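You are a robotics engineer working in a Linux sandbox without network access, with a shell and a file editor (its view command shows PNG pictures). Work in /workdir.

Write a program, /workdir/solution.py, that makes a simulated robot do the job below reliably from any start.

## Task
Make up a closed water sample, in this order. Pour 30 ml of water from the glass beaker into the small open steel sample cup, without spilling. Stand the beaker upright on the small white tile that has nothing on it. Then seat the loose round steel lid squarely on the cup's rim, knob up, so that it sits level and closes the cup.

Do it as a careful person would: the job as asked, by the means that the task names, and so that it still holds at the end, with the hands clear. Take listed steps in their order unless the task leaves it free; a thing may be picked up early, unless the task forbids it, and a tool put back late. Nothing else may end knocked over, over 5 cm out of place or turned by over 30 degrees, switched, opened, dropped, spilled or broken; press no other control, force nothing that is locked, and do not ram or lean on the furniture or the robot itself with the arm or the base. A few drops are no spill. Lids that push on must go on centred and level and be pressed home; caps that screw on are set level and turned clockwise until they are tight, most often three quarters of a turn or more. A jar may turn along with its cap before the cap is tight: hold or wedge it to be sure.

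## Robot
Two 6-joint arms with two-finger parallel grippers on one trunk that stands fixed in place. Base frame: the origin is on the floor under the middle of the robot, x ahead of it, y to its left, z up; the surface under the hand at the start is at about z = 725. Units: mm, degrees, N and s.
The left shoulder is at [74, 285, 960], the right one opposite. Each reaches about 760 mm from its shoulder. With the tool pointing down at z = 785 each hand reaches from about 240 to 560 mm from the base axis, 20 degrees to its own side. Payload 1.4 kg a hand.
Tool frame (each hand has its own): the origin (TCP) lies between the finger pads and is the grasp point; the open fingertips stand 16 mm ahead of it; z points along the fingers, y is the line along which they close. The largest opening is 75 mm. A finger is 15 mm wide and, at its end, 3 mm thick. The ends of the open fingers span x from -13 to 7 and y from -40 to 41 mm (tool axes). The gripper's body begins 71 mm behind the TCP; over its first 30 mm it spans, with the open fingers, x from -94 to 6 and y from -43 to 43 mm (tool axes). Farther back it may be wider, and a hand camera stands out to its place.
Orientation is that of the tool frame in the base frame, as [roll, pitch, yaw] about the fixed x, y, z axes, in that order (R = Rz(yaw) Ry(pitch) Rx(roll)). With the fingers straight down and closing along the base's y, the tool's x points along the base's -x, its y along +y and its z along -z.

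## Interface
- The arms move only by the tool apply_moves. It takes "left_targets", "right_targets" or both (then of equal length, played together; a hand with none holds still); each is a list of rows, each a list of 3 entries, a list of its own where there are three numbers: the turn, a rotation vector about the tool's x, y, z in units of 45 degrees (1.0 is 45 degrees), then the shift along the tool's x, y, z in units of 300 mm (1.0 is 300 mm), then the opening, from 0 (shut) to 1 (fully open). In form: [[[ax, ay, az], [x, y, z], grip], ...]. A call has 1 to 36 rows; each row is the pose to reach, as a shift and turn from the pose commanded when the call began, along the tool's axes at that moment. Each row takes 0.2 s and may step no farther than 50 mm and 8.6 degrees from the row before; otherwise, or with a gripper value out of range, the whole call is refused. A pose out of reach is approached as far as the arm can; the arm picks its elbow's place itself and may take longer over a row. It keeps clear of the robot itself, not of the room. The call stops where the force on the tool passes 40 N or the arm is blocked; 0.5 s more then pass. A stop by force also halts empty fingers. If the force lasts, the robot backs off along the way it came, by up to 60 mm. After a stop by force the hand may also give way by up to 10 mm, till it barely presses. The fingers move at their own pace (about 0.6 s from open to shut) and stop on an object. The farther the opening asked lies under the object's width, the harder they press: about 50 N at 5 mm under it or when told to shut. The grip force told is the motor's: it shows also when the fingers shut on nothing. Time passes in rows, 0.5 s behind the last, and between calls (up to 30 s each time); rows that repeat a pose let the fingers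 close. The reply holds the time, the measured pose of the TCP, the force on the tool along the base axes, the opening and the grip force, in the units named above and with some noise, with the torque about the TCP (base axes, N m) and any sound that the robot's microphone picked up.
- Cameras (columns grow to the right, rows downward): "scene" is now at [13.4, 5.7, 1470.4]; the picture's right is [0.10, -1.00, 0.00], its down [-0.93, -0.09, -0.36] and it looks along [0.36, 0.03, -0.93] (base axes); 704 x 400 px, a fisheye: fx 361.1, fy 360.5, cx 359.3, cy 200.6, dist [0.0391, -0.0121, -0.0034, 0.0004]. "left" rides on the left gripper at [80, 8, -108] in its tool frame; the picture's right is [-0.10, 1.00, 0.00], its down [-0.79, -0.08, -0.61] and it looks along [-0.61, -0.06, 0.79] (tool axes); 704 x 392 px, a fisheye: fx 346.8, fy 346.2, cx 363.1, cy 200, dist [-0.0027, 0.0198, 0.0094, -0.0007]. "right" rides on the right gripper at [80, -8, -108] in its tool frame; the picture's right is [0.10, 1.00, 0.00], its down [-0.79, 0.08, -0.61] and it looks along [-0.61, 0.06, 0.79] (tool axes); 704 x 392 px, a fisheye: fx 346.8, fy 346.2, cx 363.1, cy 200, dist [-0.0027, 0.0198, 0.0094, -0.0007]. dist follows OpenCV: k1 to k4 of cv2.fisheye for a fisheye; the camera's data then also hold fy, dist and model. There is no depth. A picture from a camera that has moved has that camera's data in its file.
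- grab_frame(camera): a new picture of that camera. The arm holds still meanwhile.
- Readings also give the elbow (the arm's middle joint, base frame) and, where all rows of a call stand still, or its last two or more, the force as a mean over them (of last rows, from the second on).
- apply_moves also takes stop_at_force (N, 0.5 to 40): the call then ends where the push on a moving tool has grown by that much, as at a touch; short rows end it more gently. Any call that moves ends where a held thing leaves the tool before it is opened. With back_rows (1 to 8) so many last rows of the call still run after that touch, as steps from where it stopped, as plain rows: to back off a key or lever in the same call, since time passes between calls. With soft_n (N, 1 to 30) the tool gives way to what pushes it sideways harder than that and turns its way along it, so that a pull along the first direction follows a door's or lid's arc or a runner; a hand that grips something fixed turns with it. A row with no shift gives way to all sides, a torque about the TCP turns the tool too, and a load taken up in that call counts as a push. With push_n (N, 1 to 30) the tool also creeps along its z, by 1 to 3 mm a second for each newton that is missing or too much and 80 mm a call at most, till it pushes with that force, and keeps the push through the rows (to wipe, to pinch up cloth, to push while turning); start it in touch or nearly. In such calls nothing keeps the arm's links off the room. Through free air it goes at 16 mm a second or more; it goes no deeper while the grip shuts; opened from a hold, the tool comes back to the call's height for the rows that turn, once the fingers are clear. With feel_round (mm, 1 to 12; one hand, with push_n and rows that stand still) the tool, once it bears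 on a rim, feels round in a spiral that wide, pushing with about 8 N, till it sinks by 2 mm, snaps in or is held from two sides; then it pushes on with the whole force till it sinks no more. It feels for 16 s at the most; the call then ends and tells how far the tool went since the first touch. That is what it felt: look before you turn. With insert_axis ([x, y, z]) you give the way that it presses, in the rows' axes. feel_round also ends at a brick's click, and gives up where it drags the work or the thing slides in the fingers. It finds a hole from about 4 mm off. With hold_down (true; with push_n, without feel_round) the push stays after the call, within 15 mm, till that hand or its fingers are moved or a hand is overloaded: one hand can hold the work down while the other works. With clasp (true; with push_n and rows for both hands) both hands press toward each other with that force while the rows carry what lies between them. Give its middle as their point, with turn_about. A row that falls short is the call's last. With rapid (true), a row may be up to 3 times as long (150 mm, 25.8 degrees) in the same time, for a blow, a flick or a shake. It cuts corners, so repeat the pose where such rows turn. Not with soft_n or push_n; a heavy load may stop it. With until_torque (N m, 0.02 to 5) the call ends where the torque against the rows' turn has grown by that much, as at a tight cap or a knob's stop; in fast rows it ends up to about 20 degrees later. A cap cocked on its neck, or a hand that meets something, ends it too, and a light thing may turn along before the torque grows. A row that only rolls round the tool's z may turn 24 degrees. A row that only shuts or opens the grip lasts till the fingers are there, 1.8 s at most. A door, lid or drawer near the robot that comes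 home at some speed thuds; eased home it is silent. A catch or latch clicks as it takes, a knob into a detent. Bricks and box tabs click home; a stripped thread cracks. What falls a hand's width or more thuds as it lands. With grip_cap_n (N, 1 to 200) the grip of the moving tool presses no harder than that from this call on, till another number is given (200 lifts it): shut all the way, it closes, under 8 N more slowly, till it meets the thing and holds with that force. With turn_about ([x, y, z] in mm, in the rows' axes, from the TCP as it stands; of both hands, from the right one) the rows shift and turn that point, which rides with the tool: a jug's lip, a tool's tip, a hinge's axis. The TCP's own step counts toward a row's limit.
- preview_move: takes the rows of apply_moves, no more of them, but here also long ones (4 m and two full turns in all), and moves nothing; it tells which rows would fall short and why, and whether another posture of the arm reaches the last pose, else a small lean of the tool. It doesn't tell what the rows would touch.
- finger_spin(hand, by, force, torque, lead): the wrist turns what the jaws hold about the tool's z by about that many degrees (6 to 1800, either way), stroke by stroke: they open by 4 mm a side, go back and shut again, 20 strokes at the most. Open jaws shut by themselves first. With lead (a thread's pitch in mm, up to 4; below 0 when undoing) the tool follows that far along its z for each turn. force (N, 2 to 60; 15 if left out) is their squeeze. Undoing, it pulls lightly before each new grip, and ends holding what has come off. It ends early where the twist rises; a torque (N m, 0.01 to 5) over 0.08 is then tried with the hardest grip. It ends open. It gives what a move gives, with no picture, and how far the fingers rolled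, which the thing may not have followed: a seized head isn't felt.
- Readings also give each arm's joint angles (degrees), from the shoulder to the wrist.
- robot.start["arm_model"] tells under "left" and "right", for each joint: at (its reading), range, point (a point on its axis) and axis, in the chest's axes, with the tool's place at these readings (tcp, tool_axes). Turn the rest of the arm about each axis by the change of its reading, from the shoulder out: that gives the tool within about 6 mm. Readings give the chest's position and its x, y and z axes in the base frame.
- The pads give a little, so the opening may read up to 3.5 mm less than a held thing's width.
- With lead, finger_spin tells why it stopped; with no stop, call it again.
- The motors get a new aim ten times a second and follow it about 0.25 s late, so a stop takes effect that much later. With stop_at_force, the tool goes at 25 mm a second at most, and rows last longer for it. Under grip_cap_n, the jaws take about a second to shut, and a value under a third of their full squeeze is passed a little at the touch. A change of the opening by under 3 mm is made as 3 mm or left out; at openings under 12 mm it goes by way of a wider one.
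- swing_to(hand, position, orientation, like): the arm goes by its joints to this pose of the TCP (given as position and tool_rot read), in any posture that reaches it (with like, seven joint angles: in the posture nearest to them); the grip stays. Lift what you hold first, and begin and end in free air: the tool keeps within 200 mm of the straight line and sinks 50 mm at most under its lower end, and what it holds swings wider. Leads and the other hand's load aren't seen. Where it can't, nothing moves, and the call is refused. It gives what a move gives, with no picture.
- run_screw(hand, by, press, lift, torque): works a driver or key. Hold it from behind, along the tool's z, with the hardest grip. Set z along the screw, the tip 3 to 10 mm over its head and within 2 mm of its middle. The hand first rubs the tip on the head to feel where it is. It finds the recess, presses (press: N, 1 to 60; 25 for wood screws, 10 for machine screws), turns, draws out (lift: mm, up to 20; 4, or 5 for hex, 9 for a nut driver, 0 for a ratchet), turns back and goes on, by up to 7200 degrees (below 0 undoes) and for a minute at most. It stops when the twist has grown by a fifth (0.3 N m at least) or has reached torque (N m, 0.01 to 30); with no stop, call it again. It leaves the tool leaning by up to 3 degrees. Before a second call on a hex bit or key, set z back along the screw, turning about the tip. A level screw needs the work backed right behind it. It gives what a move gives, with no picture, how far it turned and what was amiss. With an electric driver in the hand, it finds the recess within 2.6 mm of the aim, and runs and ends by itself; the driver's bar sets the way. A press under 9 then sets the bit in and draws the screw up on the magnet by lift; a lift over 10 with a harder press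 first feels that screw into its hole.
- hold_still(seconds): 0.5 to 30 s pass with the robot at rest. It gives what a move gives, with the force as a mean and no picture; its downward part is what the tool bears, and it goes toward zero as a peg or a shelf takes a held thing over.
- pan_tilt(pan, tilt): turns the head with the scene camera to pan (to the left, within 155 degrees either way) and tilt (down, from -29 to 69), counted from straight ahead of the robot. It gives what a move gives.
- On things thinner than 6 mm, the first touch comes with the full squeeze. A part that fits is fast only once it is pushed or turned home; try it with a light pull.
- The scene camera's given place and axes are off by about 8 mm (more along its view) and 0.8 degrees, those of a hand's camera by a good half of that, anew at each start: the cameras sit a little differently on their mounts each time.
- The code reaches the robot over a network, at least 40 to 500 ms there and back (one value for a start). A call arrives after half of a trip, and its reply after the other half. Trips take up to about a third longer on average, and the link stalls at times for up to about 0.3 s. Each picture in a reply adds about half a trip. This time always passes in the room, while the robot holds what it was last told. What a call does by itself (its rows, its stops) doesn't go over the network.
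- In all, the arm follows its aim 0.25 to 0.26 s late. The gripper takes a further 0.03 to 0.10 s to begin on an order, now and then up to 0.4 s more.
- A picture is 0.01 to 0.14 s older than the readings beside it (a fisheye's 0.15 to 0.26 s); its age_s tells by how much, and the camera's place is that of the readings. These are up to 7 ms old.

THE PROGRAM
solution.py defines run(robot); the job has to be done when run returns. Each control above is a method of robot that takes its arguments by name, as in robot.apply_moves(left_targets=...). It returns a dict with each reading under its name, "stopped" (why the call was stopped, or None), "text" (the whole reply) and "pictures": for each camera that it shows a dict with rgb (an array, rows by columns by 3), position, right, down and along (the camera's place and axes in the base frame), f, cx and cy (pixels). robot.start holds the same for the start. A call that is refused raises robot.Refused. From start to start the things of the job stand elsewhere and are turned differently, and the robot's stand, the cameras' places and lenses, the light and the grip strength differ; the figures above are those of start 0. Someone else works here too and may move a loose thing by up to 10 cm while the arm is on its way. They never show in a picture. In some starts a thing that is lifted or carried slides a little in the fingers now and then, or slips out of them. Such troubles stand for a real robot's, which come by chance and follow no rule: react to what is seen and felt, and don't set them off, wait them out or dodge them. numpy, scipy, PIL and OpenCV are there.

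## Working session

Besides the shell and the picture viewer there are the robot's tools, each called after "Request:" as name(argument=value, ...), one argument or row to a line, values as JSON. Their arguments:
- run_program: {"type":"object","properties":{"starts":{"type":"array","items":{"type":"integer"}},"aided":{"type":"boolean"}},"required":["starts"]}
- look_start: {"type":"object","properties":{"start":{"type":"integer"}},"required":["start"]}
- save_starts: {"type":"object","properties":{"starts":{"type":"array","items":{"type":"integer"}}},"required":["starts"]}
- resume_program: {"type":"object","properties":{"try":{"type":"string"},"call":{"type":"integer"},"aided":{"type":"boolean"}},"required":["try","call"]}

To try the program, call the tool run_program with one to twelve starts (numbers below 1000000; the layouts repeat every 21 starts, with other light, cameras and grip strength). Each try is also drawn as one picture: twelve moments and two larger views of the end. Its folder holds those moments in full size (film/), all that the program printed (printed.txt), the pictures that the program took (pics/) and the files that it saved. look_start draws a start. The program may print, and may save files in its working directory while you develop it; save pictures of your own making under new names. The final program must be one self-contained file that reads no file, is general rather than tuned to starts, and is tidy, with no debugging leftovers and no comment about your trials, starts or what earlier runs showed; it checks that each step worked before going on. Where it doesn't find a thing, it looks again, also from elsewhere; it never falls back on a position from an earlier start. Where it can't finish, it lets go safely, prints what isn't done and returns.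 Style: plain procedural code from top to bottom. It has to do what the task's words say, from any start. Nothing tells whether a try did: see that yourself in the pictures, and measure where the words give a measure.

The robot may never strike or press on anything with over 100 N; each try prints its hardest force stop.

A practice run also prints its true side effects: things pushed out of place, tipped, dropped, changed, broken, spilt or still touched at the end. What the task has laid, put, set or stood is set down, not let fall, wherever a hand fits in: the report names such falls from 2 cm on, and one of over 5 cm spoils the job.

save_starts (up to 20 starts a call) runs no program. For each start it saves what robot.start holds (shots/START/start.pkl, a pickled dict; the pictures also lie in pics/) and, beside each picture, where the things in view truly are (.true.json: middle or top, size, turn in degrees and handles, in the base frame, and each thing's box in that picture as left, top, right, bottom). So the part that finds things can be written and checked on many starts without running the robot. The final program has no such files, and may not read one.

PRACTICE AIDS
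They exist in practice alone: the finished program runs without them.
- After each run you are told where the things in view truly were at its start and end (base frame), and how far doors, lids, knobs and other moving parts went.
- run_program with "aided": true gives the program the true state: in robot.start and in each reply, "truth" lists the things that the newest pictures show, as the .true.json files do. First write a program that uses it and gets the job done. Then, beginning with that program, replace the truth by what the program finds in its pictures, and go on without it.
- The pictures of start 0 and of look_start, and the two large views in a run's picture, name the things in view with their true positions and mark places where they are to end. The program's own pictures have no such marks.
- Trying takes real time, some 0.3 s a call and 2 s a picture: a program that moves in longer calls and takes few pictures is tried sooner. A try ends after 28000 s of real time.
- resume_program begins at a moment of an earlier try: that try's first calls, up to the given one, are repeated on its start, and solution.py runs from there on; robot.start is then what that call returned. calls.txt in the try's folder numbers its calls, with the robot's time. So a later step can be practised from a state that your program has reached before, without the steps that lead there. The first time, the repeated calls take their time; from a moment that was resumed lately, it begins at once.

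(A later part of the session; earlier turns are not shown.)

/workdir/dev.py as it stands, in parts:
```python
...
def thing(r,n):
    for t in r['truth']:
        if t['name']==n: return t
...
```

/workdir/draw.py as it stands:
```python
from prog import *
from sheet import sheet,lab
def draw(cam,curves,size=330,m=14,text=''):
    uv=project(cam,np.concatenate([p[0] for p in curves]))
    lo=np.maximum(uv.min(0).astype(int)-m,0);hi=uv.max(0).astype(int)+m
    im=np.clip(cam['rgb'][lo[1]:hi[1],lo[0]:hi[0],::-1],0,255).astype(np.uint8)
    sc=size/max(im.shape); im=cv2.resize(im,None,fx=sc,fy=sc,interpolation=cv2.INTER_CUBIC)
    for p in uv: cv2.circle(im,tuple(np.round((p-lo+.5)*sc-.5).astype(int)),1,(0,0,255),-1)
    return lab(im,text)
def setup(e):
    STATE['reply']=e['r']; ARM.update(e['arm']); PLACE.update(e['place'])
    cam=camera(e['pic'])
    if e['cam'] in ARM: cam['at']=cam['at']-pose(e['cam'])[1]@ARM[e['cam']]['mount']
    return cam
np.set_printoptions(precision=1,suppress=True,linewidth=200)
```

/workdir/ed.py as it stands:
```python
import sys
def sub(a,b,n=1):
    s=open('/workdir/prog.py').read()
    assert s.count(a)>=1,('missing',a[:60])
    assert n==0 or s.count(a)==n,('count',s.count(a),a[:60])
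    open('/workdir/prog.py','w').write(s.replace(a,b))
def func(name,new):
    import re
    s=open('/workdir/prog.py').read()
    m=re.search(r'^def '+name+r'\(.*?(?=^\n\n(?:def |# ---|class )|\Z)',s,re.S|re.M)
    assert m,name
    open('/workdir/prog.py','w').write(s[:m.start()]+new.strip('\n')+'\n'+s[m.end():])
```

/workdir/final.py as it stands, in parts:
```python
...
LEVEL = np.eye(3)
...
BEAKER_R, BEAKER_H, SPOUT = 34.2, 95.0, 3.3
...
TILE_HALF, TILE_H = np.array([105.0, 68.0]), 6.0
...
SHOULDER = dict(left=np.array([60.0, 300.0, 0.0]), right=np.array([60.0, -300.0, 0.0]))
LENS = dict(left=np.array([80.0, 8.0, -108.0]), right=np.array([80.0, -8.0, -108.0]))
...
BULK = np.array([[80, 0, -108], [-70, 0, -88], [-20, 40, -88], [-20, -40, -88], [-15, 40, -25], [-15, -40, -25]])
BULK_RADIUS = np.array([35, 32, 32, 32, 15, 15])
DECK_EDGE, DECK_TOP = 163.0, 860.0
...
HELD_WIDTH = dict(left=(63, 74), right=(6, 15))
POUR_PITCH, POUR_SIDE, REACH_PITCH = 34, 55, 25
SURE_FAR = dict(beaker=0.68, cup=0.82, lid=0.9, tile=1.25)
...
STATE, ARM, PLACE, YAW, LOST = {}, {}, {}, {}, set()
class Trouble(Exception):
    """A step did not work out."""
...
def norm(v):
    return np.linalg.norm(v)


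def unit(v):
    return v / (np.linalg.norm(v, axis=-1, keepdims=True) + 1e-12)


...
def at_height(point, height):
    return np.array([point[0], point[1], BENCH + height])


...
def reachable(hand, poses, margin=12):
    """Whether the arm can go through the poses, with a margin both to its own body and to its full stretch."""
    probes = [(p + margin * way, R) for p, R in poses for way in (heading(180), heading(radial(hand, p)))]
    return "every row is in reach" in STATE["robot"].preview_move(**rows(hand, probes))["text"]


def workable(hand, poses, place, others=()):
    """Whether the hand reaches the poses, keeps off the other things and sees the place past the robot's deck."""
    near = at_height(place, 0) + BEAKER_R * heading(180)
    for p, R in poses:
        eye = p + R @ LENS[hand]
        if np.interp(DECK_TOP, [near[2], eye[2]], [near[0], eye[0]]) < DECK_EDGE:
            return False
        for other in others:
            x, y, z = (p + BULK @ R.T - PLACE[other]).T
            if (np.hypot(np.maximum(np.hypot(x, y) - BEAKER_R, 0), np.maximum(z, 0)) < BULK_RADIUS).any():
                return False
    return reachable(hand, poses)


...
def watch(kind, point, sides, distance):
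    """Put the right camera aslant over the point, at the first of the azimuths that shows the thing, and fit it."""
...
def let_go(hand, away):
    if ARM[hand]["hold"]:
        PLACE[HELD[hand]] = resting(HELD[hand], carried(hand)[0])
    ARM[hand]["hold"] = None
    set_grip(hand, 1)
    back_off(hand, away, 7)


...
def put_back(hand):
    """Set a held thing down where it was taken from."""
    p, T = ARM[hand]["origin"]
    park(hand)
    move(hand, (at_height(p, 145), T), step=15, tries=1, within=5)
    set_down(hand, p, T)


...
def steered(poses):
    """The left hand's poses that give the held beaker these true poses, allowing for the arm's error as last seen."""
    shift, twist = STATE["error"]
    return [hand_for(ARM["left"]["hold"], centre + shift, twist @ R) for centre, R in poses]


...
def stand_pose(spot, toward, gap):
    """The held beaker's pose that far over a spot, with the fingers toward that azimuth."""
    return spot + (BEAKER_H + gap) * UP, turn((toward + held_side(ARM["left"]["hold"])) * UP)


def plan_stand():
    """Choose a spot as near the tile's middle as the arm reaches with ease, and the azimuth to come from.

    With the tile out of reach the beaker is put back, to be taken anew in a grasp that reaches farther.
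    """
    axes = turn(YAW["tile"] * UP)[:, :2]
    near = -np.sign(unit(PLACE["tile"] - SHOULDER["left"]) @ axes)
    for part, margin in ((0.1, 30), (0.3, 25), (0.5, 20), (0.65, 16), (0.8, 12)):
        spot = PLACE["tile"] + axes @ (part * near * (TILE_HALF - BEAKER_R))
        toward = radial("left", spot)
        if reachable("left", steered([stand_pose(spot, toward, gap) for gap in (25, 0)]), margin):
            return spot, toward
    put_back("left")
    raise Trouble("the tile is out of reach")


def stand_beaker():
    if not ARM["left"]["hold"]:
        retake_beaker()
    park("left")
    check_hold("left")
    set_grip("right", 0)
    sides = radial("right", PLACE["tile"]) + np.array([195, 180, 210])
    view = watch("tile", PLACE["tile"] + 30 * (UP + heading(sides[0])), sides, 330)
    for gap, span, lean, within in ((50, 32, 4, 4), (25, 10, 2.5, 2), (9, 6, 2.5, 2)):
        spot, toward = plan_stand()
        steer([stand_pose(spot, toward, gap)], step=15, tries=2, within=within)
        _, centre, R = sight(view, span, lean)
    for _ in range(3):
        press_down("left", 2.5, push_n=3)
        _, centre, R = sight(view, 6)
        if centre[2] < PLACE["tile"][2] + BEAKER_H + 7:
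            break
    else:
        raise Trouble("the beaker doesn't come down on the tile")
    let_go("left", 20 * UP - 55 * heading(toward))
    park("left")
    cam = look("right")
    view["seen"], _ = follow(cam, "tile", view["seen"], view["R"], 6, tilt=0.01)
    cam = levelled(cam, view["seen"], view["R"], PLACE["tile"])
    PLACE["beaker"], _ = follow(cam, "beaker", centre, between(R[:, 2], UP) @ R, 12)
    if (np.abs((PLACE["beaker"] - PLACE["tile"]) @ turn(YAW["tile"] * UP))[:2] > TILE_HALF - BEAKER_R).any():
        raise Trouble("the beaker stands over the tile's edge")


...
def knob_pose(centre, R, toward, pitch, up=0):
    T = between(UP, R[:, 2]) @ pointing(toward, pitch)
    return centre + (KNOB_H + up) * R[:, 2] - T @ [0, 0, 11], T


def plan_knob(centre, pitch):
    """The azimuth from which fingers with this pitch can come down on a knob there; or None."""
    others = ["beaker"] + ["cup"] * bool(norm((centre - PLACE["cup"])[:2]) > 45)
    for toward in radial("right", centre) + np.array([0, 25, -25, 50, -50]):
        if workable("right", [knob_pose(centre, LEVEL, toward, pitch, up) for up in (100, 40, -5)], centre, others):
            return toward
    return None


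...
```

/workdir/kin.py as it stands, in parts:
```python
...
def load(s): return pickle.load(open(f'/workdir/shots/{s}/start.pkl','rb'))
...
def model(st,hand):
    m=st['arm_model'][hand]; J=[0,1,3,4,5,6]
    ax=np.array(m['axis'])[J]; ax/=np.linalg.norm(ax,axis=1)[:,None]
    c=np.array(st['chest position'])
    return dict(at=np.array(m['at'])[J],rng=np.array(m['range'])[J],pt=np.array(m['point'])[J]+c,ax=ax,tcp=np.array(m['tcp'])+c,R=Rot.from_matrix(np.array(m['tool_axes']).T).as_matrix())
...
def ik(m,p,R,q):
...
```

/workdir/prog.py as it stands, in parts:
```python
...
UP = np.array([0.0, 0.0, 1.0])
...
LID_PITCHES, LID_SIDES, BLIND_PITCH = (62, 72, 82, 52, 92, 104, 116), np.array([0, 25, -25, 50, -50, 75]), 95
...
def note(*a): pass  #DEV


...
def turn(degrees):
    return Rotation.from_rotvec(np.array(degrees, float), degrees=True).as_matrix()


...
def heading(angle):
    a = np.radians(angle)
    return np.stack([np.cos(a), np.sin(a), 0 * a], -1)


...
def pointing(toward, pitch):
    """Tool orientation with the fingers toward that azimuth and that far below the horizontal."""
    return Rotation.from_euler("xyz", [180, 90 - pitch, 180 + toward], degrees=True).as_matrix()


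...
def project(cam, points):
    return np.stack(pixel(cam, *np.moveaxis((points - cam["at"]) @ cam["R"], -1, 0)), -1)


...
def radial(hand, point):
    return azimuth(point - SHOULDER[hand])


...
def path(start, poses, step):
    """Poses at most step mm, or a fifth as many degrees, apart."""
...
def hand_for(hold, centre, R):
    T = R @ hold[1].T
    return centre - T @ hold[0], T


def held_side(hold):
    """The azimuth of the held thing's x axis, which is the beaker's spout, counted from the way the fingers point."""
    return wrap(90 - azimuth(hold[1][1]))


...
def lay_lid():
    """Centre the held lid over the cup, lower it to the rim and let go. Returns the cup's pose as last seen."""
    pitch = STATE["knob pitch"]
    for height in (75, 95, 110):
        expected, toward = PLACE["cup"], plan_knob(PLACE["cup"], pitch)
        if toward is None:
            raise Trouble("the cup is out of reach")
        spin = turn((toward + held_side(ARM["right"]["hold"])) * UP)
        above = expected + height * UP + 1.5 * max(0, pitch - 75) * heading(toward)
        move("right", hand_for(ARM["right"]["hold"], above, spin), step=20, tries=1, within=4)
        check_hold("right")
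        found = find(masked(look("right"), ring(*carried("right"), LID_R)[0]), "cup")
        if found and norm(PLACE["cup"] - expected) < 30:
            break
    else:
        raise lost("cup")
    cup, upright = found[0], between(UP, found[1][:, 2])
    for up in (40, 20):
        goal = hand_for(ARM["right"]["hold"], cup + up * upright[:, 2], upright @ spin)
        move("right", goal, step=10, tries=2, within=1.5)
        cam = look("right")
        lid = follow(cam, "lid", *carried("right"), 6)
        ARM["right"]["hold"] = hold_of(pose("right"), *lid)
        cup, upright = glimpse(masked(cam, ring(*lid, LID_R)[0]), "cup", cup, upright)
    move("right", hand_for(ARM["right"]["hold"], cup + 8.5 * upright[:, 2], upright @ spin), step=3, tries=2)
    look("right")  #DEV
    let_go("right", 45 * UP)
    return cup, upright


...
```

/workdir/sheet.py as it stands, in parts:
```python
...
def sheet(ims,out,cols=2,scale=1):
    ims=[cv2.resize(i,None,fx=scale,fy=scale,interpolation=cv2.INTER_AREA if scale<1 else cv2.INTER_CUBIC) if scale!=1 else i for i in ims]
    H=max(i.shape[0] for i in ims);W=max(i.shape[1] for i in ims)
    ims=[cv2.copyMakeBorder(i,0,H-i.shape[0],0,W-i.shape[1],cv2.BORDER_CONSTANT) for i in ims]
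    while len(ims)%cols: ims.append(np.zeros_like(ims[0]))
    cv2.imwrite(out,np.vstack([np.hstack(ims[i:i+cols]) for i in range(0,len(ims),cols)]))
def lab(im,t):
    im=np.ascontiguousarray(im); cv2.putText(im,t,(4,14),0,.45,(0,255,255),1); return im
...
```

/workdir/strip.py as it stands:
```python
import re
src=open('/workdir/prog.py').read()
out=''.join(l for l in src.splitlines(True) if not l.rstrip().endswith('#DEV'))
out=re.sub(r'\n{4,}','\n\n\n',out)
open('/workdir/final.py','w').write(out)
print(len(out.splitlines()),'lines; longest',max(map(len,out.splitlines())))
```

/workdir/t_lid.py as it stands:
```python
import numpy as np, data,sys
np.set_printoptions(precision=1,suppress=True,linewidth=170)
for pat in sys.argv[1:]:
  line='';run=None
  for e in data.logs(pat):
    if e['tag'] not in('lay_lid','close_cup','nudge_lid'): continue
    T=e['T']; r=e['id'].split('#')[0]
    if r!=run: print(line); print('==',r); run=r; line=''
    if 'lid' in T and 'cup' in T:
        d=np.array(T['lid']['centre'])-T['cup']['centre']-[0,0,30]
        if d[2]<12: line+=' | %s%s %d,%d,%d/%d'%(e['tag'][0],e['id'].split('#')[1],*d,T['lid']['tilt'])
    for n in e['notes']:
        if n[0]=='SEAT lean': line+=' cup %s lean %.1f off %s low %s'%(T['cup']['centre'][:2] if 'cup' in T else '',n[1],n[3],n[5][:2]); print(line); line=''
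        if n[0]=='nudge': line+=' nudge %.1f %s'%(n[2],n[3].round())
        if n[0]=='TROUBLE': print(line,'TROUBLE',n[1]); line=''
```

```bash
cd /workdir; python3 t_lid.py 031; for s in 0 4 6 7 10 13 18 19 36; do echo == $s $(grep -E 'RESULT|SHORT|^way|^grasp|^turn to|^knob' runs/031_start$s/notes.txt | cut -c1-60 | head -12| tr '\n' ';'); done; grep -A14 -m1 '^knob' runs/031_start36/notes.txt | cut -c1-200; grep -B8 -m1 TROUBLE runs/031_start36/notes.txt | cut -c1-250; grep -n "cup=" runs/031_start6/notes.txt | cut -c1-150
```

```text
== 031.0
 | l86 0,0,6/1 | c87 0,0,0/0 cup [375.0, -151.0] lean 1.0 off [2.9 1.8 2.2] low [0.9 0.5]

== 031.10
 | l67 0,0,4/0 | c68 0,0,0/0 cup [356.0, -82.0] lean 0.2 off [0.9 0.6 3.3] low [-0.5 -0.9]

== 031.13
 | l70 1,-1,6/1 | c71 0,0,0/0 cup [378.0, -39.0] lean 0.4 off [1.1 0.4 2.1] low [-0. -1.]

== 031.18
 | l61 -3,-1,5/1 | c62 -1,0,2/4 cup [412.0, -167.0] lean 4.0 off [-0.8 -1.5  2.9] low [1.  0.1]
 nudge 4.0 [ 180.   28. -160.] | n63 -1,0,2/4 | n64 -1,0,2/4 | n65 -1,0,2/4 | n66 0,0,0/0 | c67 0,0,0/0 cup [416.0, -167.0] lean 0.6 off [4.2 0.6 0.9] low [ 1.  -0.1]

== 031.19
 | l62 -3,0,5/0 | c63 -2,0,2/4 cup [330.0, -94.0] lean 3.3 off [-1.1 -0.4  3.9] low [ 1.  -0.2]
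 nudge 4.0 [ 180.   28. -142.] | n64 -2,0,2/4 | n65 -2,0,2/4 | n66 -2,0,2/4 | n67 0,0,0/0 | c68 0,0,0/0 cup [330.0, -94.0] lean 0.4 off [0.7 0.5 1.8] low [-0.8 -0.6]

== 031.4
 | l53 0,0,5/0 | c54 0,0,0/0 cup [327.0, -49.0] lean 0.5 off [-0.4  2.1  2.6] low [-1.  -0.1]

== 031.6
 | l78 1,0,6/1 | c79 0,0,0/0 cup [391.0, 45.0] lean 0.2 off [1.6 1.  2.8] low [-0.1  1. ]

== 031.7
 | l86 0,-1,5/0 | c87 0,-1,0/0 cup [353.0, -41.0] lean 0.4 off [-1.7 -1.1  2.7] low [-0.5  0.8]
== 0 turn to [335.2 22.5 828.8] by -45.2;grasp -25.2 90 rel 20.0;grasp -69.1 34 rel -24.7;way -140.3 margin 40 clear 0 side -55.0;way -140.3 margin 6 clear 0 side -63.0;RESULT 23.2;RESULT 27.7;RESULT 28.7;knob -35.8 62;
== 4 grasp -51.0 34 rel -21.2;way -134.8 margin 40 clear 0 side -54.9;way -134.8 margin 6 clear 0 side -58.9;RESULT 30.0;knob 61.0 62;
== 6 grasp 3.0 34 rel 16.7;way -123.0 margin 40 clear 0 side -54.8;way -123.0 margin 6 clear 0 side -52.8;RESULT 27.7;RESULT 28.5;knob 1.9 62;
== 7 turn to [396.3 174.2 820. ] by -174.6;grasp 69.5 90 rel 90.0;grasp -45.0 34 rel -24.5;way -133.8 margin 40 clear 0 side -55.2;way -133.8 margin 6 clear 0 side -57.2;RESULT 26.9;RESULT 29.0;knob 1.0 62;
== 10 turn to [399.5 88.4 815.4] by -175.9;grasp 54.1 90 rel 80.0;grasp -53.0 34 rel -21.1;way -135.4 margin 40 clear 0 side -55.1;way -135.4 margin 6 clear 0 side -53.1;RESULT 31.6;knob 1.8 62;
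== 13 turn to [415.3 164.4 814.6] by -96.9;grasp 29.1 90 rel 50.0;grasp -52.9 34 rel -31.0;way -132.4 margin 40 clear 0 side -55.2;way -132.4 margin 6 clear 0 side -57.1;RESULT 16.1;RESULT 28.5;knob 8.1 62;
== 18 grasp -11.7 34 rel 32.2;way -137.3 margin 40 clear 0 side -50.2;way -137.3 margin 6 clear 0 side -52.2;RESULT 30.8;knob 0.3 62;
== 19 turn to [384. 111.1 820.6] by -54.1;grasp -10.2 90 rel 20.0;grasp -53.1 34 rel -23.5;way -139.8 margin 40 clear 0 side -55.0;way -139.8 margin 6 clear 0 side -61.0;RESULT 29.0;knob -1.6 62;
== 36 turn to [354.4 29.2 814.9] by -100.6;grasp 15.4 90 rel 40.0;grasp -73.0 34 rel -30.3;way -148.0 margin 20 clear 0 side -55.3;way -148.0 margin 6 clear 0 side -61.3;RESULT 28.2;knob 3.2 116;SHORT row 17 (row 17: joint 4 at its end (1 is at the should;SHORT row 1 (row 1: joint 4 at its end (1 is at the shoulder;SHORT row 23 (row 23: joint 4 at its end (1 is at the should;SHORT row 1 (row 1: joint 4 at its end (1 is at the shoulder;SHORT row 22 (row 22: joint 4 at its end (1 is at the should;
knob 3.2 116
   move right [ 199.7 -229.1  799.4] err [-0.7 -0.3  0.6] [ 0.2 -0.2 -0.1] F [-2.9, -0.1, 1.7] w 74.4
#58 call 199 t=308.3 right take_lid | 
  follow lid [ 197.4 -235.2  729.7] [-1.3  1.   0. ] 0.90
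   move right [ 202.9 -234.   768.9] err [-1.2  0.1  0.7] [ 0.1  0.2 -0. ] F [-1.2, -0.7, 0.4] w 74.4
#59 call 203 t=313.6 right take_lid | 
  follow lid [ 197.8 -233.8  729. ] [-1.2  0.8  0. ] 0.89
   move right [ 203.  -233.   756.3] err [-0.5  0.2  0.4] [0.1 0.  0.1] F [1.0, -0.3, -0.1] w 74.4
#60 call 207 t=318.3 right take_lid | 
  follow lid [ 197.5 -233.2  729. ] [-1.2  0.6  0. ] 0.89
   move right [ 202.6 -232.4  754.3] err [-0.  -0.   0.1] [ 0.  -0.1 -0.1] F [0.3, -0.3, 1.1] w 74.4
   move right [ 202.1 -232.4  865. ] err [-0.3 -0.3  0.2] [-0.1  0.2  0. ] F [1.8, -1.2, -3.7] w 9.8
#61 call 213 t=328.6 right check_hold | lid=[204,-236,848]/0/76
  follow lid [ 197.5 -232.9  840.3] [-0.8  0.8  0. ] 0.69
hold [-6.5 -0.1 24.1] [ 0.6  0.  -0.4] [ 0.3  0.4 -0. ] 9.8
#60 call 207 t=318.3 right take_lid | 
  follow lid [ 197.5 -233.2  729. ] [-1.2  0.6  0. ] 0.89
   move right [ 202.6 -232.4  754.3] err [-0.  -0.   0.1] [ 0.  -0.1 -0.1] F [0.3, -0.3, 1.1] w 74.4
   move right [ 202.1 -232.4  865. ] err [-0.3 -0.3  0.2] [-0.1  0.2  0. ] F [1.8, -1.2, -3.7] w 9.8
#61 call 213 t=328.6 right check_hold | lid=[204,-236,848]/0/76
  follow lid [ 197.5 -232.9  840.3] [-0.8  0.8  0. ] 0.69
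hold [-6.5 -0.1 24.1] [ 0.6  0.  -0.4] [ 0.3  0.4 -0. ] 9.8
SHORT row 17 (row 17: joint 4 at its end (1 is at the shoulder); short by 6.0 mm and 1.0 degrees)
TROUBLE the right arm fell short of its goal
2:#0 call 2 t=3.3 right calibrate | beaker=[427,213,772]/0/130 cup=[416,17,746]/0/-43 tile=[554,-133,728]/0/-87 lid=[338,-290,737]/0/-159
349:#66 call 178 t=231.2 right stand_beaker | beaker=[559,-129,778]/0/87 cup=[391,45,746]/0/-38
```

```bash
cd /workdir; sed -n 325,352p runs/031_start6/notes.txt | cut -c1-170; python3 sheet.py 031_start6 "i in (64,65,66)" 3 0.72; grep -A12 -m1 'TROUBLE' runs/031_start36/notes.txt | cut -c1-200; sed -n 1,40p kin.py
```

```text
find tile [ 567.6 -141.6  735.9] [-1.5 -2.7  0. ] 0.98
stand 0.1 [ 564.  -134.7  731. ]
   move left [ 555.7 -160.9  850.8] err [-0.7 -2.2  1.7] [-0.9 -0.   0.1] F [-2.9, 3.4, -0.7] w 68.8
#62 call 161 t=204.8 right sight | beaker=[566,-152,826]/3/87
  follow tile [ 567.5 -141.6  735.9] [-1.5 -2.7  0. ] 0.90
  sight [ 572.9 -160.6  875. ] tilt 4.0 error [-17.2   0.8  18.2] [-2.3 -0.  -0.2] 0.50
   spot off [  8.9 -25.9  -1. ]
stand 0.1 [ 564.  -134.7  731. ]
   move left [ 544.5 -133.5  825.2] err [-1.  -1.3 -1.3] [ 0.3  0.  -0. ] F [1.4, -1.2, -2.9] w 68.8
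#63 call 166 t=210.5 right sight | beaker=[552,-128,804]/1/86
  follow tile [ 567.5 -141.5  735.7] [-1.5 -2.7  0. ] 0.80
  sight [ 565.9 -133.8  849.9] tilt 1.2 error [-18.2   1.5  20.6] [-2. -1.  0.] 0.51
   spot off [ 1.9  0.8 -1.1]
stand 0.1 [ 564.  -134.7  731. ]
   move left [ 544.3 -132.5  811.6] err [-0.9 -0.6  1.1] [-0.2  0.2 -0.2] F [0.3, -0.5, 0.1] w 68.8
#64 call 171 t=214.6 right sight | beaker=[554,-125,788]/0/87
  follow tile [ 567.6 -141.4  735.5] [-1.5 -2.7  0. ] 0.78
  sight [ 565.1 -132.3  836.4] tilt 0.9 error [-18.5  -0.3  18.2] [-2.1 -0.3 -0. ] 0.51
   spot off [1.1 2.3 1.4]
press [  3.7  -3.8 -10.1] [-4.2, 5.1, 3.3] None ["left joints allow a turn about the tool's z of: [120.0, -120.0]"]
#65 call 173 t=218.4 right sight | beaker=[558,-129,779]/2/87
  follow tile [ 567.5 -141.5  735.6] [-1.5 -2.7  0. ] 0.85
  sight [ 569.  -135.2  826.9] tilt 2.1 error [-19.6  -0.4  17.5] [-2.1 -0.4 -0.1] 0.54
   move left [ 250.  430. 1000.] err [ 0.9  1.9 -1.4] [1.1 1.1 0.2] F [-1.5, -2.3, -2.0] w 75.0
#66 call 178 t=231.2 right stand_beaker | beaker=[559,-129,778]/0/87 cup=[391,45,746]/0/-38
  follow tile [ 567.5 -141.4  735.7] [-1.5 -2.7  0. ] 0.90
  follow beaker [ 572.1 -135.9  825.3] [ 0.2 -0.4  0. ] 0.64
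   move right [ 287.1 -273.4  838.7] err [-3.2  2.3 -0.8] [0.5 0.1 1.1] F [5.3, -1.0, 0.1] w 75.0
TROUBLE the right arm fell short of its goal
SHORT row 1 (row 1: joint 4 at its end (1 is at the shoulder); short by 12.0 mm and 0.0 degrees)
   move right [ 250. -430. 1000.] err [-3.   0.5 -3.8] [ 0.5  0.1 -0.5] F [-3.7, 2.4, -3.5] w 9.8
   move left [ 250.  430. 1000.] err [ 1.3  0.4 -0.6] [ 0.1 -0.3 -0.1] F [-2.4, -2.0, -1.6] w 75.0
#62 call 220 t=342.1 left calibrate | lid=[255,-428,988]/26/76
mount left [-0.2  0.   0.2] 0.82
SHORT row 23 (row 23: joint 4 at its end (1 is at the shoulder); short by 20.0 mm and 4.0 degrees)
TROUBLE the right arm fell short of its goal
SHORT row 1 (row 1: joint 4 at its end (1 is at the shoulder); short by 8.0 mm and 0.0 degrees)
   move right [ 250. -430. 1000.] err [-1.5  0.2 -4.8] [ 1.   0.1 -0.4] F [-0.6, 1.8, -1.6] w 9.8
   move left [ 250.  430. 1000.] err [ 0.9  0.1 -0.7] [ 0.1 -0.2 -0.1] F [-1.5, -0.1, -0.3] w 75.0
#63 call 227 t=356.4 left calibrate | lid=[253,-427,988]/25/76
mount left [-0.1  0.   0.4] 0.80
import numpy as np, pickle, json
from scipy.spatial.transform import Rotation as Rot
def load(s): return pickle.load(open(f'/workdir/shots/{s}/start.pkl','rb'))
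def truth(s):
    th={}
    for c in ['scene','left','right']:
        for t in json.load(open(f'/workdir/shots/{s}/pics/000_{c}.true.json'))['things']:
            th.setdefault(t['name'],t)
    return th
def rod(a,t):
    K=np.array([[0,-a[2],a[1]],[a[2],0,-a[0]],[-a[1],a[0],0]])
    return np.eye(3)+np.sin(t)*K+(1-np.cos(t))*K@K
def model(st,hand):
    m=st['arm_model'][hand]; J=[0,1,3,4,5,6]
    ax=np.array(m['axis'])[J]; ax/=np.linalg.norm(ax,axis=1)[:,None]
    c=np.array(st['chest position'])
    return dict(at=np.array(m['at'])[J],rng=np.array(m['range'])[J],pt=np.array(m['point'])[J]+c,ax=ax,tcp=np.array(m['tcp'])+c,R=Rot.from_matrix(np.array(m['tool_axes']).T).as_matrix())
def fk(m,q):
    R=np.eye(3);t=np.zeros(3);P=[];A=[]
    for i in range(6):
        P.append(R@m['pt'][i]+t);A.append(R@m['ax'][i])
        r=rod(m['ax'][i],np.radians(q[i]-m['at'][i]))
        t=R@(m['pt'][i]-r@m['pt'][i])+t;R=R@r
    return R@m['tcp']+t,R@m['R'],np.array(P),np.array(A)
def ik(m,p,R,q):
    q=np.array(q,float)
    for it in range(60):
        p0,R0,P,A=fk(m,q)
        e=np.r_[p-p0,200*Rot.from_matrix(R@R0.T).as_rotvec()]
        if np.linalg.norm(e)<.3:break
        J=np.vstack([np.cross(A,p0-P).T,200*A.T])
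        d=np.degrees(np.linalg.solve(J.T@J+30*np.eye(6),J.T@e))
        d*=min(1,20/np.abs(d).max())
        q=np.clip(q+d,m['rng'][:,0],m['rng'][:,1])
    return q,np.linalg.norm(e)
def toolR(az,pitch):
    return Rot.from_euler('xyz',[180,90-pitch,180+az],degrees=True).as_matrix()
if __name__=='__main__':
    np.set_printoptions(precision=1,suppress=True,linewidth=150)
    st=load(0);m=model(st,'left')
```

View /workdir/view/s.png

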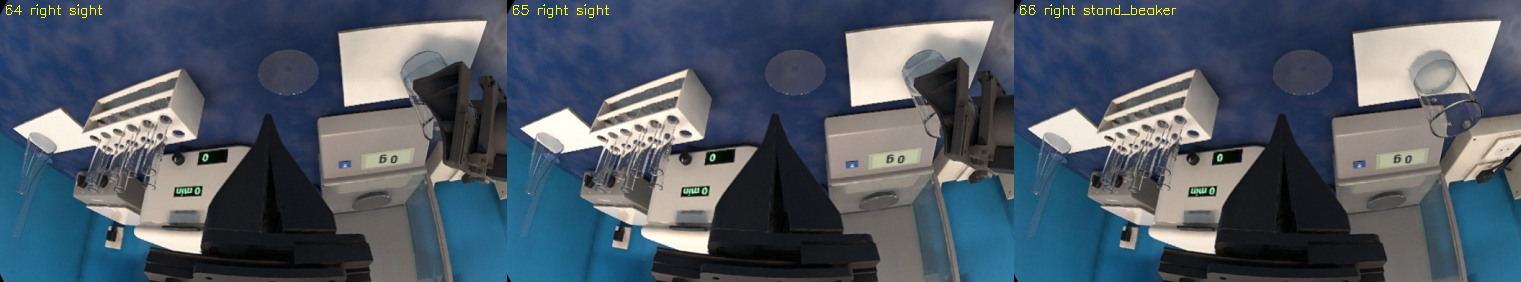

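```bash
cd /workdir; cat > t_x.py <<'E'
import kin, pickle, numpy as np
from prog import *
np.set_printoptions(precision=0,suppress=True,linewidth=170)
m=kin.model(kin.load(15),'right'); print(m['rng'].T)
L=pickle.load(open('runs/031_start36/log.pkl','rb')); e=L[61]
q0=np.array(e['r']['right_joint angles'])[[0,1,3,4,5,6]]; print(q0, e['place'])
p0=np.array(e['r']['right_position']); R0=pointing(3.2,116); hold=e['arm']['right']['hold']
cup=e['place']['cup']
for side in (0,25,-25,-50):
  for height in (75,110):
    toward=radial('right',cup)+side
    goal=hand_for(hold,cup+height*UP+61*heading(toward),turn((toward+held_side(hold))*UP))
    q=q0; out=[]
    for p,R in path((p0,R0),[goal],40):
        q,err=kin.ik(m,p,R,q); out.append('%d%s'%(q[2],'!' if err>2 else ''))
    print(side,height,goal[0],' '.join(out),q)
E
python3 t_x.py; grep -n "apply_moves" runs/031_start36/calls.txt | sed -n '150,153p' | cut -c1-200
```

```text
[[-148.  -88.    2.  -88.    2. -118.]
 [ 173.  118.  175.   88.  178.  118.]]
[ 17.  17. 124.  65.  85.  12.] {'cup': array([245., -70., 766.]), 'beaker': array([498., -52., 821.]), 'lid': array([ 194., -228.,  728.]), 'tile': array([488., -55., 731.])}
0 75 [286. -19. 866.] 116 107 96 83 67 42! [51. 64. 43. 88. 90. -0.]
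0 110 [286. -19. 901.] 115 105 94 80 63! 8! [51. 74.  9. 88. 90. -0.]
25 75 [261.  -6. 866.] 119 114 109 103 96 89 81 73 64! 52! [ 60.  59.  53.  88.  97. -14.]
25 110 [261.  -6. 901.] 119 114 108 101 94 87 79 69! 58! 42! [ 60.  59.  42.  88.  97. -14.]
-25 75 [304. -41. 866.] 116 107 97 86 72 52! [42. 58. 53. 88. 83. 14.]
-25 110 [304. -41. 901.] 116 106 96 83 68! 42! [42. 59. 43. 88. 83. 14.]
-50 75 [311. -68. 866.] 116 107 97 85 71 [33. 49. 71. 83. 77. 29.]
-50 110 [311. -68. 901.] 115 105 94 82 66! [33. 47. 67. 88. 77. 29.]
```

```bash
cd /workdir; cat > /tmp/e.py <<'E'
import sys; sys.path.insert(0,'/workdir')
from ed import *
func('workable','''
def clearance(poses, other):
    """How far the bulk of a hand in these poses stays from the other thing."""
    x, y, z = np.moveaxis([p + BULK @ R.T - PLACE[other] for p, R in poses], -1, 0)
    return (np.hypot(np.maximum(np.hypot(x, y) - BEAKER_R, 0), np.maximum(z, 0)) - BULK_RADIUS).min()


def workable(hand, poses, place, others=(), stretch=12):
    """Whether the hand reaches the poses, keeps off the other things and sees the place past the robot's deck."""
    near = at_height(place, 0) + BEAKER_R * heading(180)
    for p, R in poses:
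        eye = p + R @ LENS[hand]
        if np.interp(DECK_TOP, [near[2], eye[2]], [near[0], eye[0]]) < DECK_EDGE:
            return False
    return all(clearance(poses, other) > 0 for other in others) and reachable(hand, poses, 12, stretch)
''')
func('plan_stand','''
def plan_stand(sides):
    """Choose a spot as near the tile's middle as the arm reaches with ease, and a side to come from that clears the cup.

    With the tile out of reach the beaker is put back, to be taken anew in a grasp that reaches farther.
    """
    axes = turn(YAW["tile"] * UP)[:, :2]
    near = -np.sign(unit(PLACE["tile"] - SHOULDER["left"]) @ axes)
    for part, margin in ((0.1, 30), (0.3, 25), (0.5, 20), (0.65, 16), (0.8, 12)):
        spot = PLACE["tile"] + axes @ (part * near * (TILE_HALF - BEAKER_R))
        for side in sides:
            toward = radial("left", spot) + side
            poses = [hand_for(ARM["left"]["hold"], *stand_pose(spot - back * heading(toward), toward, 0))
                     for back in (0, RETREAT)]
            if (clearance(poses, "cup") > margin
                    and reachable("left", steered([stand_pose(spot, toward, gap) for gap in (25, 0)]), 12, margin)):
                note('stand', part, spot, 'side', side, 'clear', clearance(poses, "cup"))  #DEV
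                return spot, toward, side
    put_back("left")
    raise Trouble("the tile is out of reach")
''')
sub('''    sides = radial("right", PLACE["tile"]) + np.array([195, 180, 210])
    view = watch("tile", PLACE["tile"] + 30 * (UP + heading(sides[0])), sides, 330)
    for gap, span, lean, within in ((50, 32, 4, 4), (25, 10, 2.5, 2), (9, 6, 2.5, 2)):
        spot, toward = plan_stand()
''','''    ways = radial("right", PLACE["tile"]) + np.array([195, 180, 210])
    view = watch("tile", PLACE["tile"] + 30 * (UP + heading(ways[0])), ways, 330)
    sides = [0, -15, 15, -30, 30, -45, 45]
    for gap, span, lean, within in ((65, 32, 4, 4), (28, 10, 2.5, 2), (9, 6, 2.5, 2)):
        spot, toward, *sides = plan_stand(sides)
''')
sub('''let_go("left", 20 * UP - 55 * heading(toward))''','''let_go("left", 20 * UP - RETREAT * heading(toward))''')
sub("POUR_PITCH, POUR_SIDE, REACH_PITCH = 34, 55, 25","POUR_PITCH, POUR_SIDE, REACH_PITCH, RETREAT = 34, 55, 25, 38")
func('plan_knob','''
def aside(toward, pitch):
    """The shift of a steeply held lid that lets the hand's camera see what is under it."""
    return 1.3 * max(0, pitch - 75) * heading(toward - 90)


def plan_knob(centre, pitch):
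    """The azimuth from which fingers with this pitch can come down on a knob there; or None."""
    others = ["beaker"] + ["cup"] * bool(norm((centre - PLACE["cup"])[:2]) > 45)
    for toward in radial("right", centre) + LID_SIDES:
        poses = [knob_pose(c, LEVEL, toward, pitch, up)
                 for c, up in ((centre + aside(toward, pitch), 100), (centre, 40), (centre, -5))]
        if workable("right", poses, centre, others):
            return toward
    return None
''')
sub("1.5 * max(0, pitch - 75) * heading(toward)","aside(toward, pitch)")
E
python3 /tmp/e.py; python3 strip.py; awk 'length>120' final.py; python3 t_lid.py 022 >/dev/null; grep -E 'TILT|RESULT' runs/031_start13/notes.txt | tail -22 | cut -c1-80;  grep -E 'TILT|RESULT' runs/031_start0/notes.txt | tail -42 | cut -c1-70
```

```text
1105 lines; longest 121
    """Choose a spot as near the tile's middle as the arm reaches with ease, and a side to come from that clears the cup.
TILT 48 poured 0.0 lip off [ 0.   1.6 -1.1] [ 0.7  0.1 -0.3]
TILT 49.5 poured 0.0 lip off [-1.   2.2 -1.5] [0.3 0.2 0.1]
TILT 51.0 poured 0.0 lip off [-2.5  1.6 -2.1] [0.2 0.7 0. ]
TILT 52.5 poured 0.0 lip off [-1.4  1.3 -1.4] [0.1 0.7 0.4]
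TILT 54.0 poured 0.0 lip off [-1.   0.9 -1.5] [0.2 0.6 0.4]
TILT 55.5 poured 0.0 lip off [-0.1 -0.6  0.3] [-0.3  0.3  0.1]
TILT 57.0 poured 0.0 lip off [-0.   0.4  0.3] [-0.   0.4  0. ]
TILT 58.5 poured 0.0 lip off [ 0.3  0.5 -0.2] [-0.1  0.3  0.4]
TILT 60.0 poured 0.0 lip off [-0.6 -0.3  0.1] [-0.   0.1  0.2]
TILT 61.5 poured 0.0 lip off [-0.4 -0.1 -1. ] [-0.1  0.5  0.4]
TILT 63.0 poured 0.0 lip off [ 0.3  0.4 -1.2] [0.4 0.  0.6]
TILT 64.5 poured 15.3 lip off [ 0.8 -0.6  1.2] [0.  0.2 0.3]
RESULT 16.1
TILT 61.5 poured 15.8 lip off [1.4 2.1 7.4] [-1.5  0.7  0.7]
TILT 62.5 poured 15.8 lip off [0.2 1.6 3.4] [-0.6  0.7  0.7]
TILT 63.4 poured 15.8 lip off [1.4 1.8 3. ] [-0.6  0.7  0.4]
TILT 64.4 poured 17.6 lip off [0.8 0.7 2.1] [-0.6  0.2  0.4]
TILT 64.8 poured 19.8 lip off [ 0.3 -0.   0.8] [-0.   0.1  0.2]
TILT 65.1 poured 23.2 lip off [0.  0.  0.1] [-0.1  0.3  0.3]
TILT 65.1 poured 25.8 lip off [-0.6  0.3 -0.5] [ 0.3 -0.   0.6]
TILT 65.1 poured 28.5 lip off [-0.2  0.  -1.1] [ 0.5 -0.1  0.5]
RESULT 28.5
TILT 48 poured 0.0 lip off [ 4.  -3.6  1.9] [ 0.2 -0.3 -0.5]
TILT 49.5 poured 0.0 lip off [ 1.8 -2.3  0.2] [-0.2 -0.1 -0.2]
TILT 51.0 poured 0.0 lip off [ 1.7 -2.   0.7] [-0.4 -0.1 -0.1]
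TILT 52.5 poured 0.0 lip off [ 1.1 -0.7  0.7] [-0.6 -0.2 -0.4]
TILT 54.0 poured 0.0 lip off [-0.1  1.4 -1.5] [-0.1  0.  -0.1]
TILT 55.5 poured 0.0 lip off [-0.2  0.4  0.3] [-0.3 -0.1 -0.2]
TILT 57.0 poured 0.0 lip off [ 0.3  1.7 -2.6] [-0.2  0.2 -0.2]
TILT 58.5 poured 0.0 lip off [ 0.6  1.  -2.4] [ 0.2  0.1 -0.5]
TILT 60.0 poured 0.0 lip off [ 1.3 -0.2  0. ] [-0.1  0.1 -0.3]
TILT 61.5 poured 0.0 lip off [ 0.2 -1.8  0.1] [-0.1 -0.1 -0.4]
TILT 63.0 poured 0.0 lip off [ 0.9 -1.1  0.3] [-0.3  0.  -0.7]
TILT 64.5 poured 0.0 lip off [ 0.9  0.6 -1.2] [ 0.2 -0.1 -0.3]
TILT 66.0 poured 13.2 lip off [0.9 0.3 0.3] [-0.1 -0.  -0.5]
TILT 66.0 poured 21.6 lip off [ 1.  -0.1  0.9] [-0.2  0.  -0.6]
RESULT 23.2
TILT 63.0 poured 22.9 lip off [3.  2.1 6.2] [-0.5  0.7 -0.1]
TILT 63.5 poured 23.2 lip off [1.7 1.  7.5] [-0.7  0.3 -0.2]
TILT 64.0 poured 22.9 lip off [2.1 0.6 3.8] [-0.6  0.5 -0.2]
TILT 64.5 poured 23.2 lip off [ 2.2 -0.4  3.7] [-0.7  0.1 -0.3]
TILT 65.0 poured 23.2 lip off [ 1.5 -0.   2.4] [-0.5  0.1 -0.3]
TILT 65.5 poured 23.2 lip off [ 1.5 -0.5  2.9] [-0.5  0.  -0.4]
TILT 66.0 poured 22.9 lip off [ 1.5 -0.3  2.2] [-0.7  0.2 -0.3]
TILT 66.5 poured 24.8 lip off [ 1.2 -0.1  0.6] [-0.8  0.3 -0.2]
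TILT 66.6 poured 27.7 lip off [ 0.9 -0.6  1.1] [-0.5  0.  -0.4]
RESULT 27.7
TILT 63.6 poured 27.7 lip off [3.5 3.5 4. ] [-0.4  1.1  0.2]
TILT 63.8 poured 27.7 lip off [2.1 1.4 5. ] [-0.6  0.7 -0.3]
TILT 64.0 poured 28.2 lip off [ 1.8 -0.1  7.1] [-0.8  0.  -0.3]
TILT 64.1 poured 27.7 lip off [ 1.4 -0.9  4.6] [-0.5  0.1 -0.2]
TILT 64.4 poured 28.2 lip off [ 1.1 -1.   3.1] [-0.4 -0.1 -0.4]
TILT 64.5 poured 28.2 lip off [ 1.2 -1.3  2.9] [-0.6 -0.1 -0.3]
TILT 64.7 poured 28.2 lip off [1.6 0.3 0.9] [-0.2 -0.1 -0. ]
TILT 64.9 poured 28.2 lip off [1.1 0.  0.9] [-0.4 -0.   0. ]
TILT 65.1 poured 28.2 lip off [ 0.3 -0.3  1.1] [-0.2 -0.   0. ]
TILT 65.3 poured 28.2 lip off [ 0.3 -0.4  1. ] [-0.3  0.1  0. ]
TILT 65.5 poured 28.7 lip off [0.6 0.1 0.8] [-0.2  0.2  0. ]
RESULT 28.7Traceback (most recent call last):
  File "/workdir/t_lid.py", line 13, in <module>
    if n[0]=='SEAT lean': line+=' cup %s lean %.1f off %s low %s'%(T['cup']['centre'][:2] if 'cup' in T else '',n[1],n[3],n[5][:2]); print(line); line=''
                                                                                                                          ~^^^
IndexError: tuple index out of range
```

```bash
cd /workdir; python3 - <<'E'
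import sys; sys.path.insert(0,'/workdir')
from ed import *
sub('''as the arm reaches with ease, and a side to come from that clears the cup.''','''as the arm reaches with ease, and a side that clears the cup.''')
E
cat > t_pud.py <<'E'
import sys,glob,pickle,cv2,numpy as np
from draw import *
ims=[]
for d in sorted(glob.glob(f'runs/{sys.argv[1]}*')):
    L=pickle.load(open(d+'/log.pkl','rb'))
    i=max(i for i,e in enumerate(L) if e['tag']=='sight' and e['view'].get('kind')=='cup')
    j=[k for k,e in enumerate(L) if e['tag']=='lay_lid'][:1]
    for k in [i]+j:
        e=L[k]; cam=setup(e); c=e['view']['seen'] if k==i else e['place']['cup']
        u,v=project(cam,c-20*UP).astype(int)
        im=cv2.copyMakeBorder(e['pic']['rgb'][:,:,::-1].copy(),150,150,150,150,cv2.BORDER_CONSTANT)[v+150-100:v+150+100,u+150-125:u+150+125]
        ims.append(lab(im.copy(),d[5:]+f' {k}'))
sheet(ims,'view/s.png',6)
E
python3 t_pud.py 031
```

```text
(no output)
```

View /workdir/view/s.png

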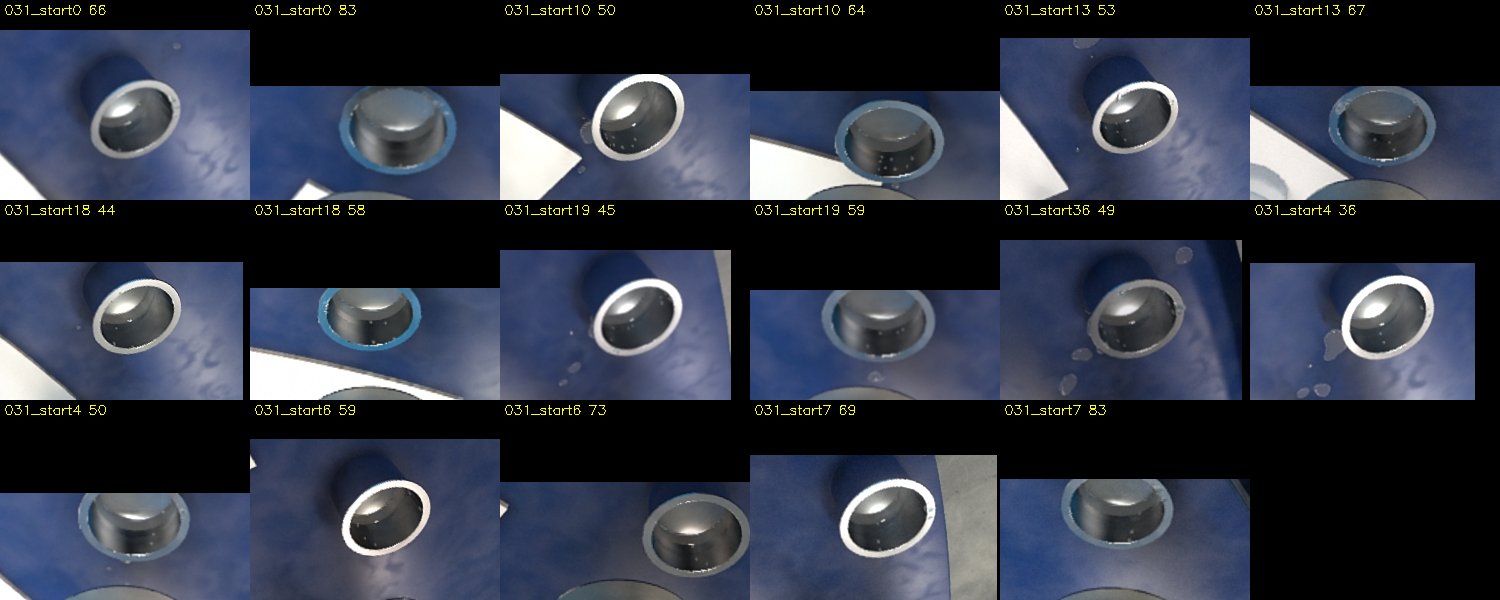

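```bash
cd /workdir; grep -E '^#|TILT|RESULT' runs/031_start4/notes.txt | grep -B1 -E 'TILT|RESULT' | grep -v '^--' | paste - - | awk '{print $1,$4,$(NF-12),$0}' | sed -E 's/^(#[0-9]+) (t=[0-9.]+) .*(TILT|RESULT)/\1 \2 \3/' | cut -c1-90 | tail -14; python3 sheet.py 031_start4 "i in (24,25,26,27,28,29,30,31,32,33,34,35,36)" 5 1.15 "(450,0,704,230)"
```

```text
#21 t=96.9 TILT 54.0 poured 0.0 lip off [-0.   0.4 -0.9] [-0.1  0.2 -0.1]
#22 t=99.0 TILT 55.5 poured 0.0 lip off [-1.4  0.9 -1.4] [ 0.1  0.3 -0. ]
#23 t=101.2 TILT 57.0 poured 0.0 lip off [-1.   0.6  0.2] [ 0.  -0.1  0. ]
#24 t=103.3 TILT 58.5 poured 0.0 lip off [ 0.  -0.6  1. ] [-0.3  0.   0.3]
#25 t=105.4 TILT 60.0 poured 0.0 lip off [-0.2  0.3  0.7] [0.  0.2 0.1]
#26 t=107.6 TILT 61.5 poured 0.0 lip off [ 0.1 -0.4  0.9] [0.1 0.1 0. ]
#27 t=109.7 TILT 63.0 poured 8.2 lip off [ 0.3 -0.3  0.1] [-0.2 -0.   0.1]
#28 t=111.7 TILT 63.0 poured 11.3 lip off [ 0.1 -0.7  0.3] [ 0.  -0.1 -0.2]
#29 t=113.6 TILT 63.6 poured 14.5 lip off [ 0.4 -0.3  0.2] [-0.1  0.1 -0.2]
#30 t=115.5 TILT 64.0 poured 16.6 lip off [ 0.6 -0.1  0.3] [-0.3  0.3 -0.1]
#31 t=117.4 TILT 64.5 poured 21.9 lip off [-0.1 -0.9  1.7] [-0.5 -0.2  0.1]
#32 t=119.3 TILT 64.5 poured 22.4 lip off [-0.1 -0.7  1.7] [-0.5 -0.1  0.1]
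#33 t=121.2 TILT 64.9 poured 23.7 lip off [ 0.7 -1.   0.7] [-0.4  0.   0.2]
#34 t=123.1 TILT 65.1 poured 26.6 lip off [ 0.7 -1.2  0.5] [-0.1 -0.1 -0.1]awk: cmd. line:1: (FILENAME=- FNR=19) fatal: attempt to access field -2
```

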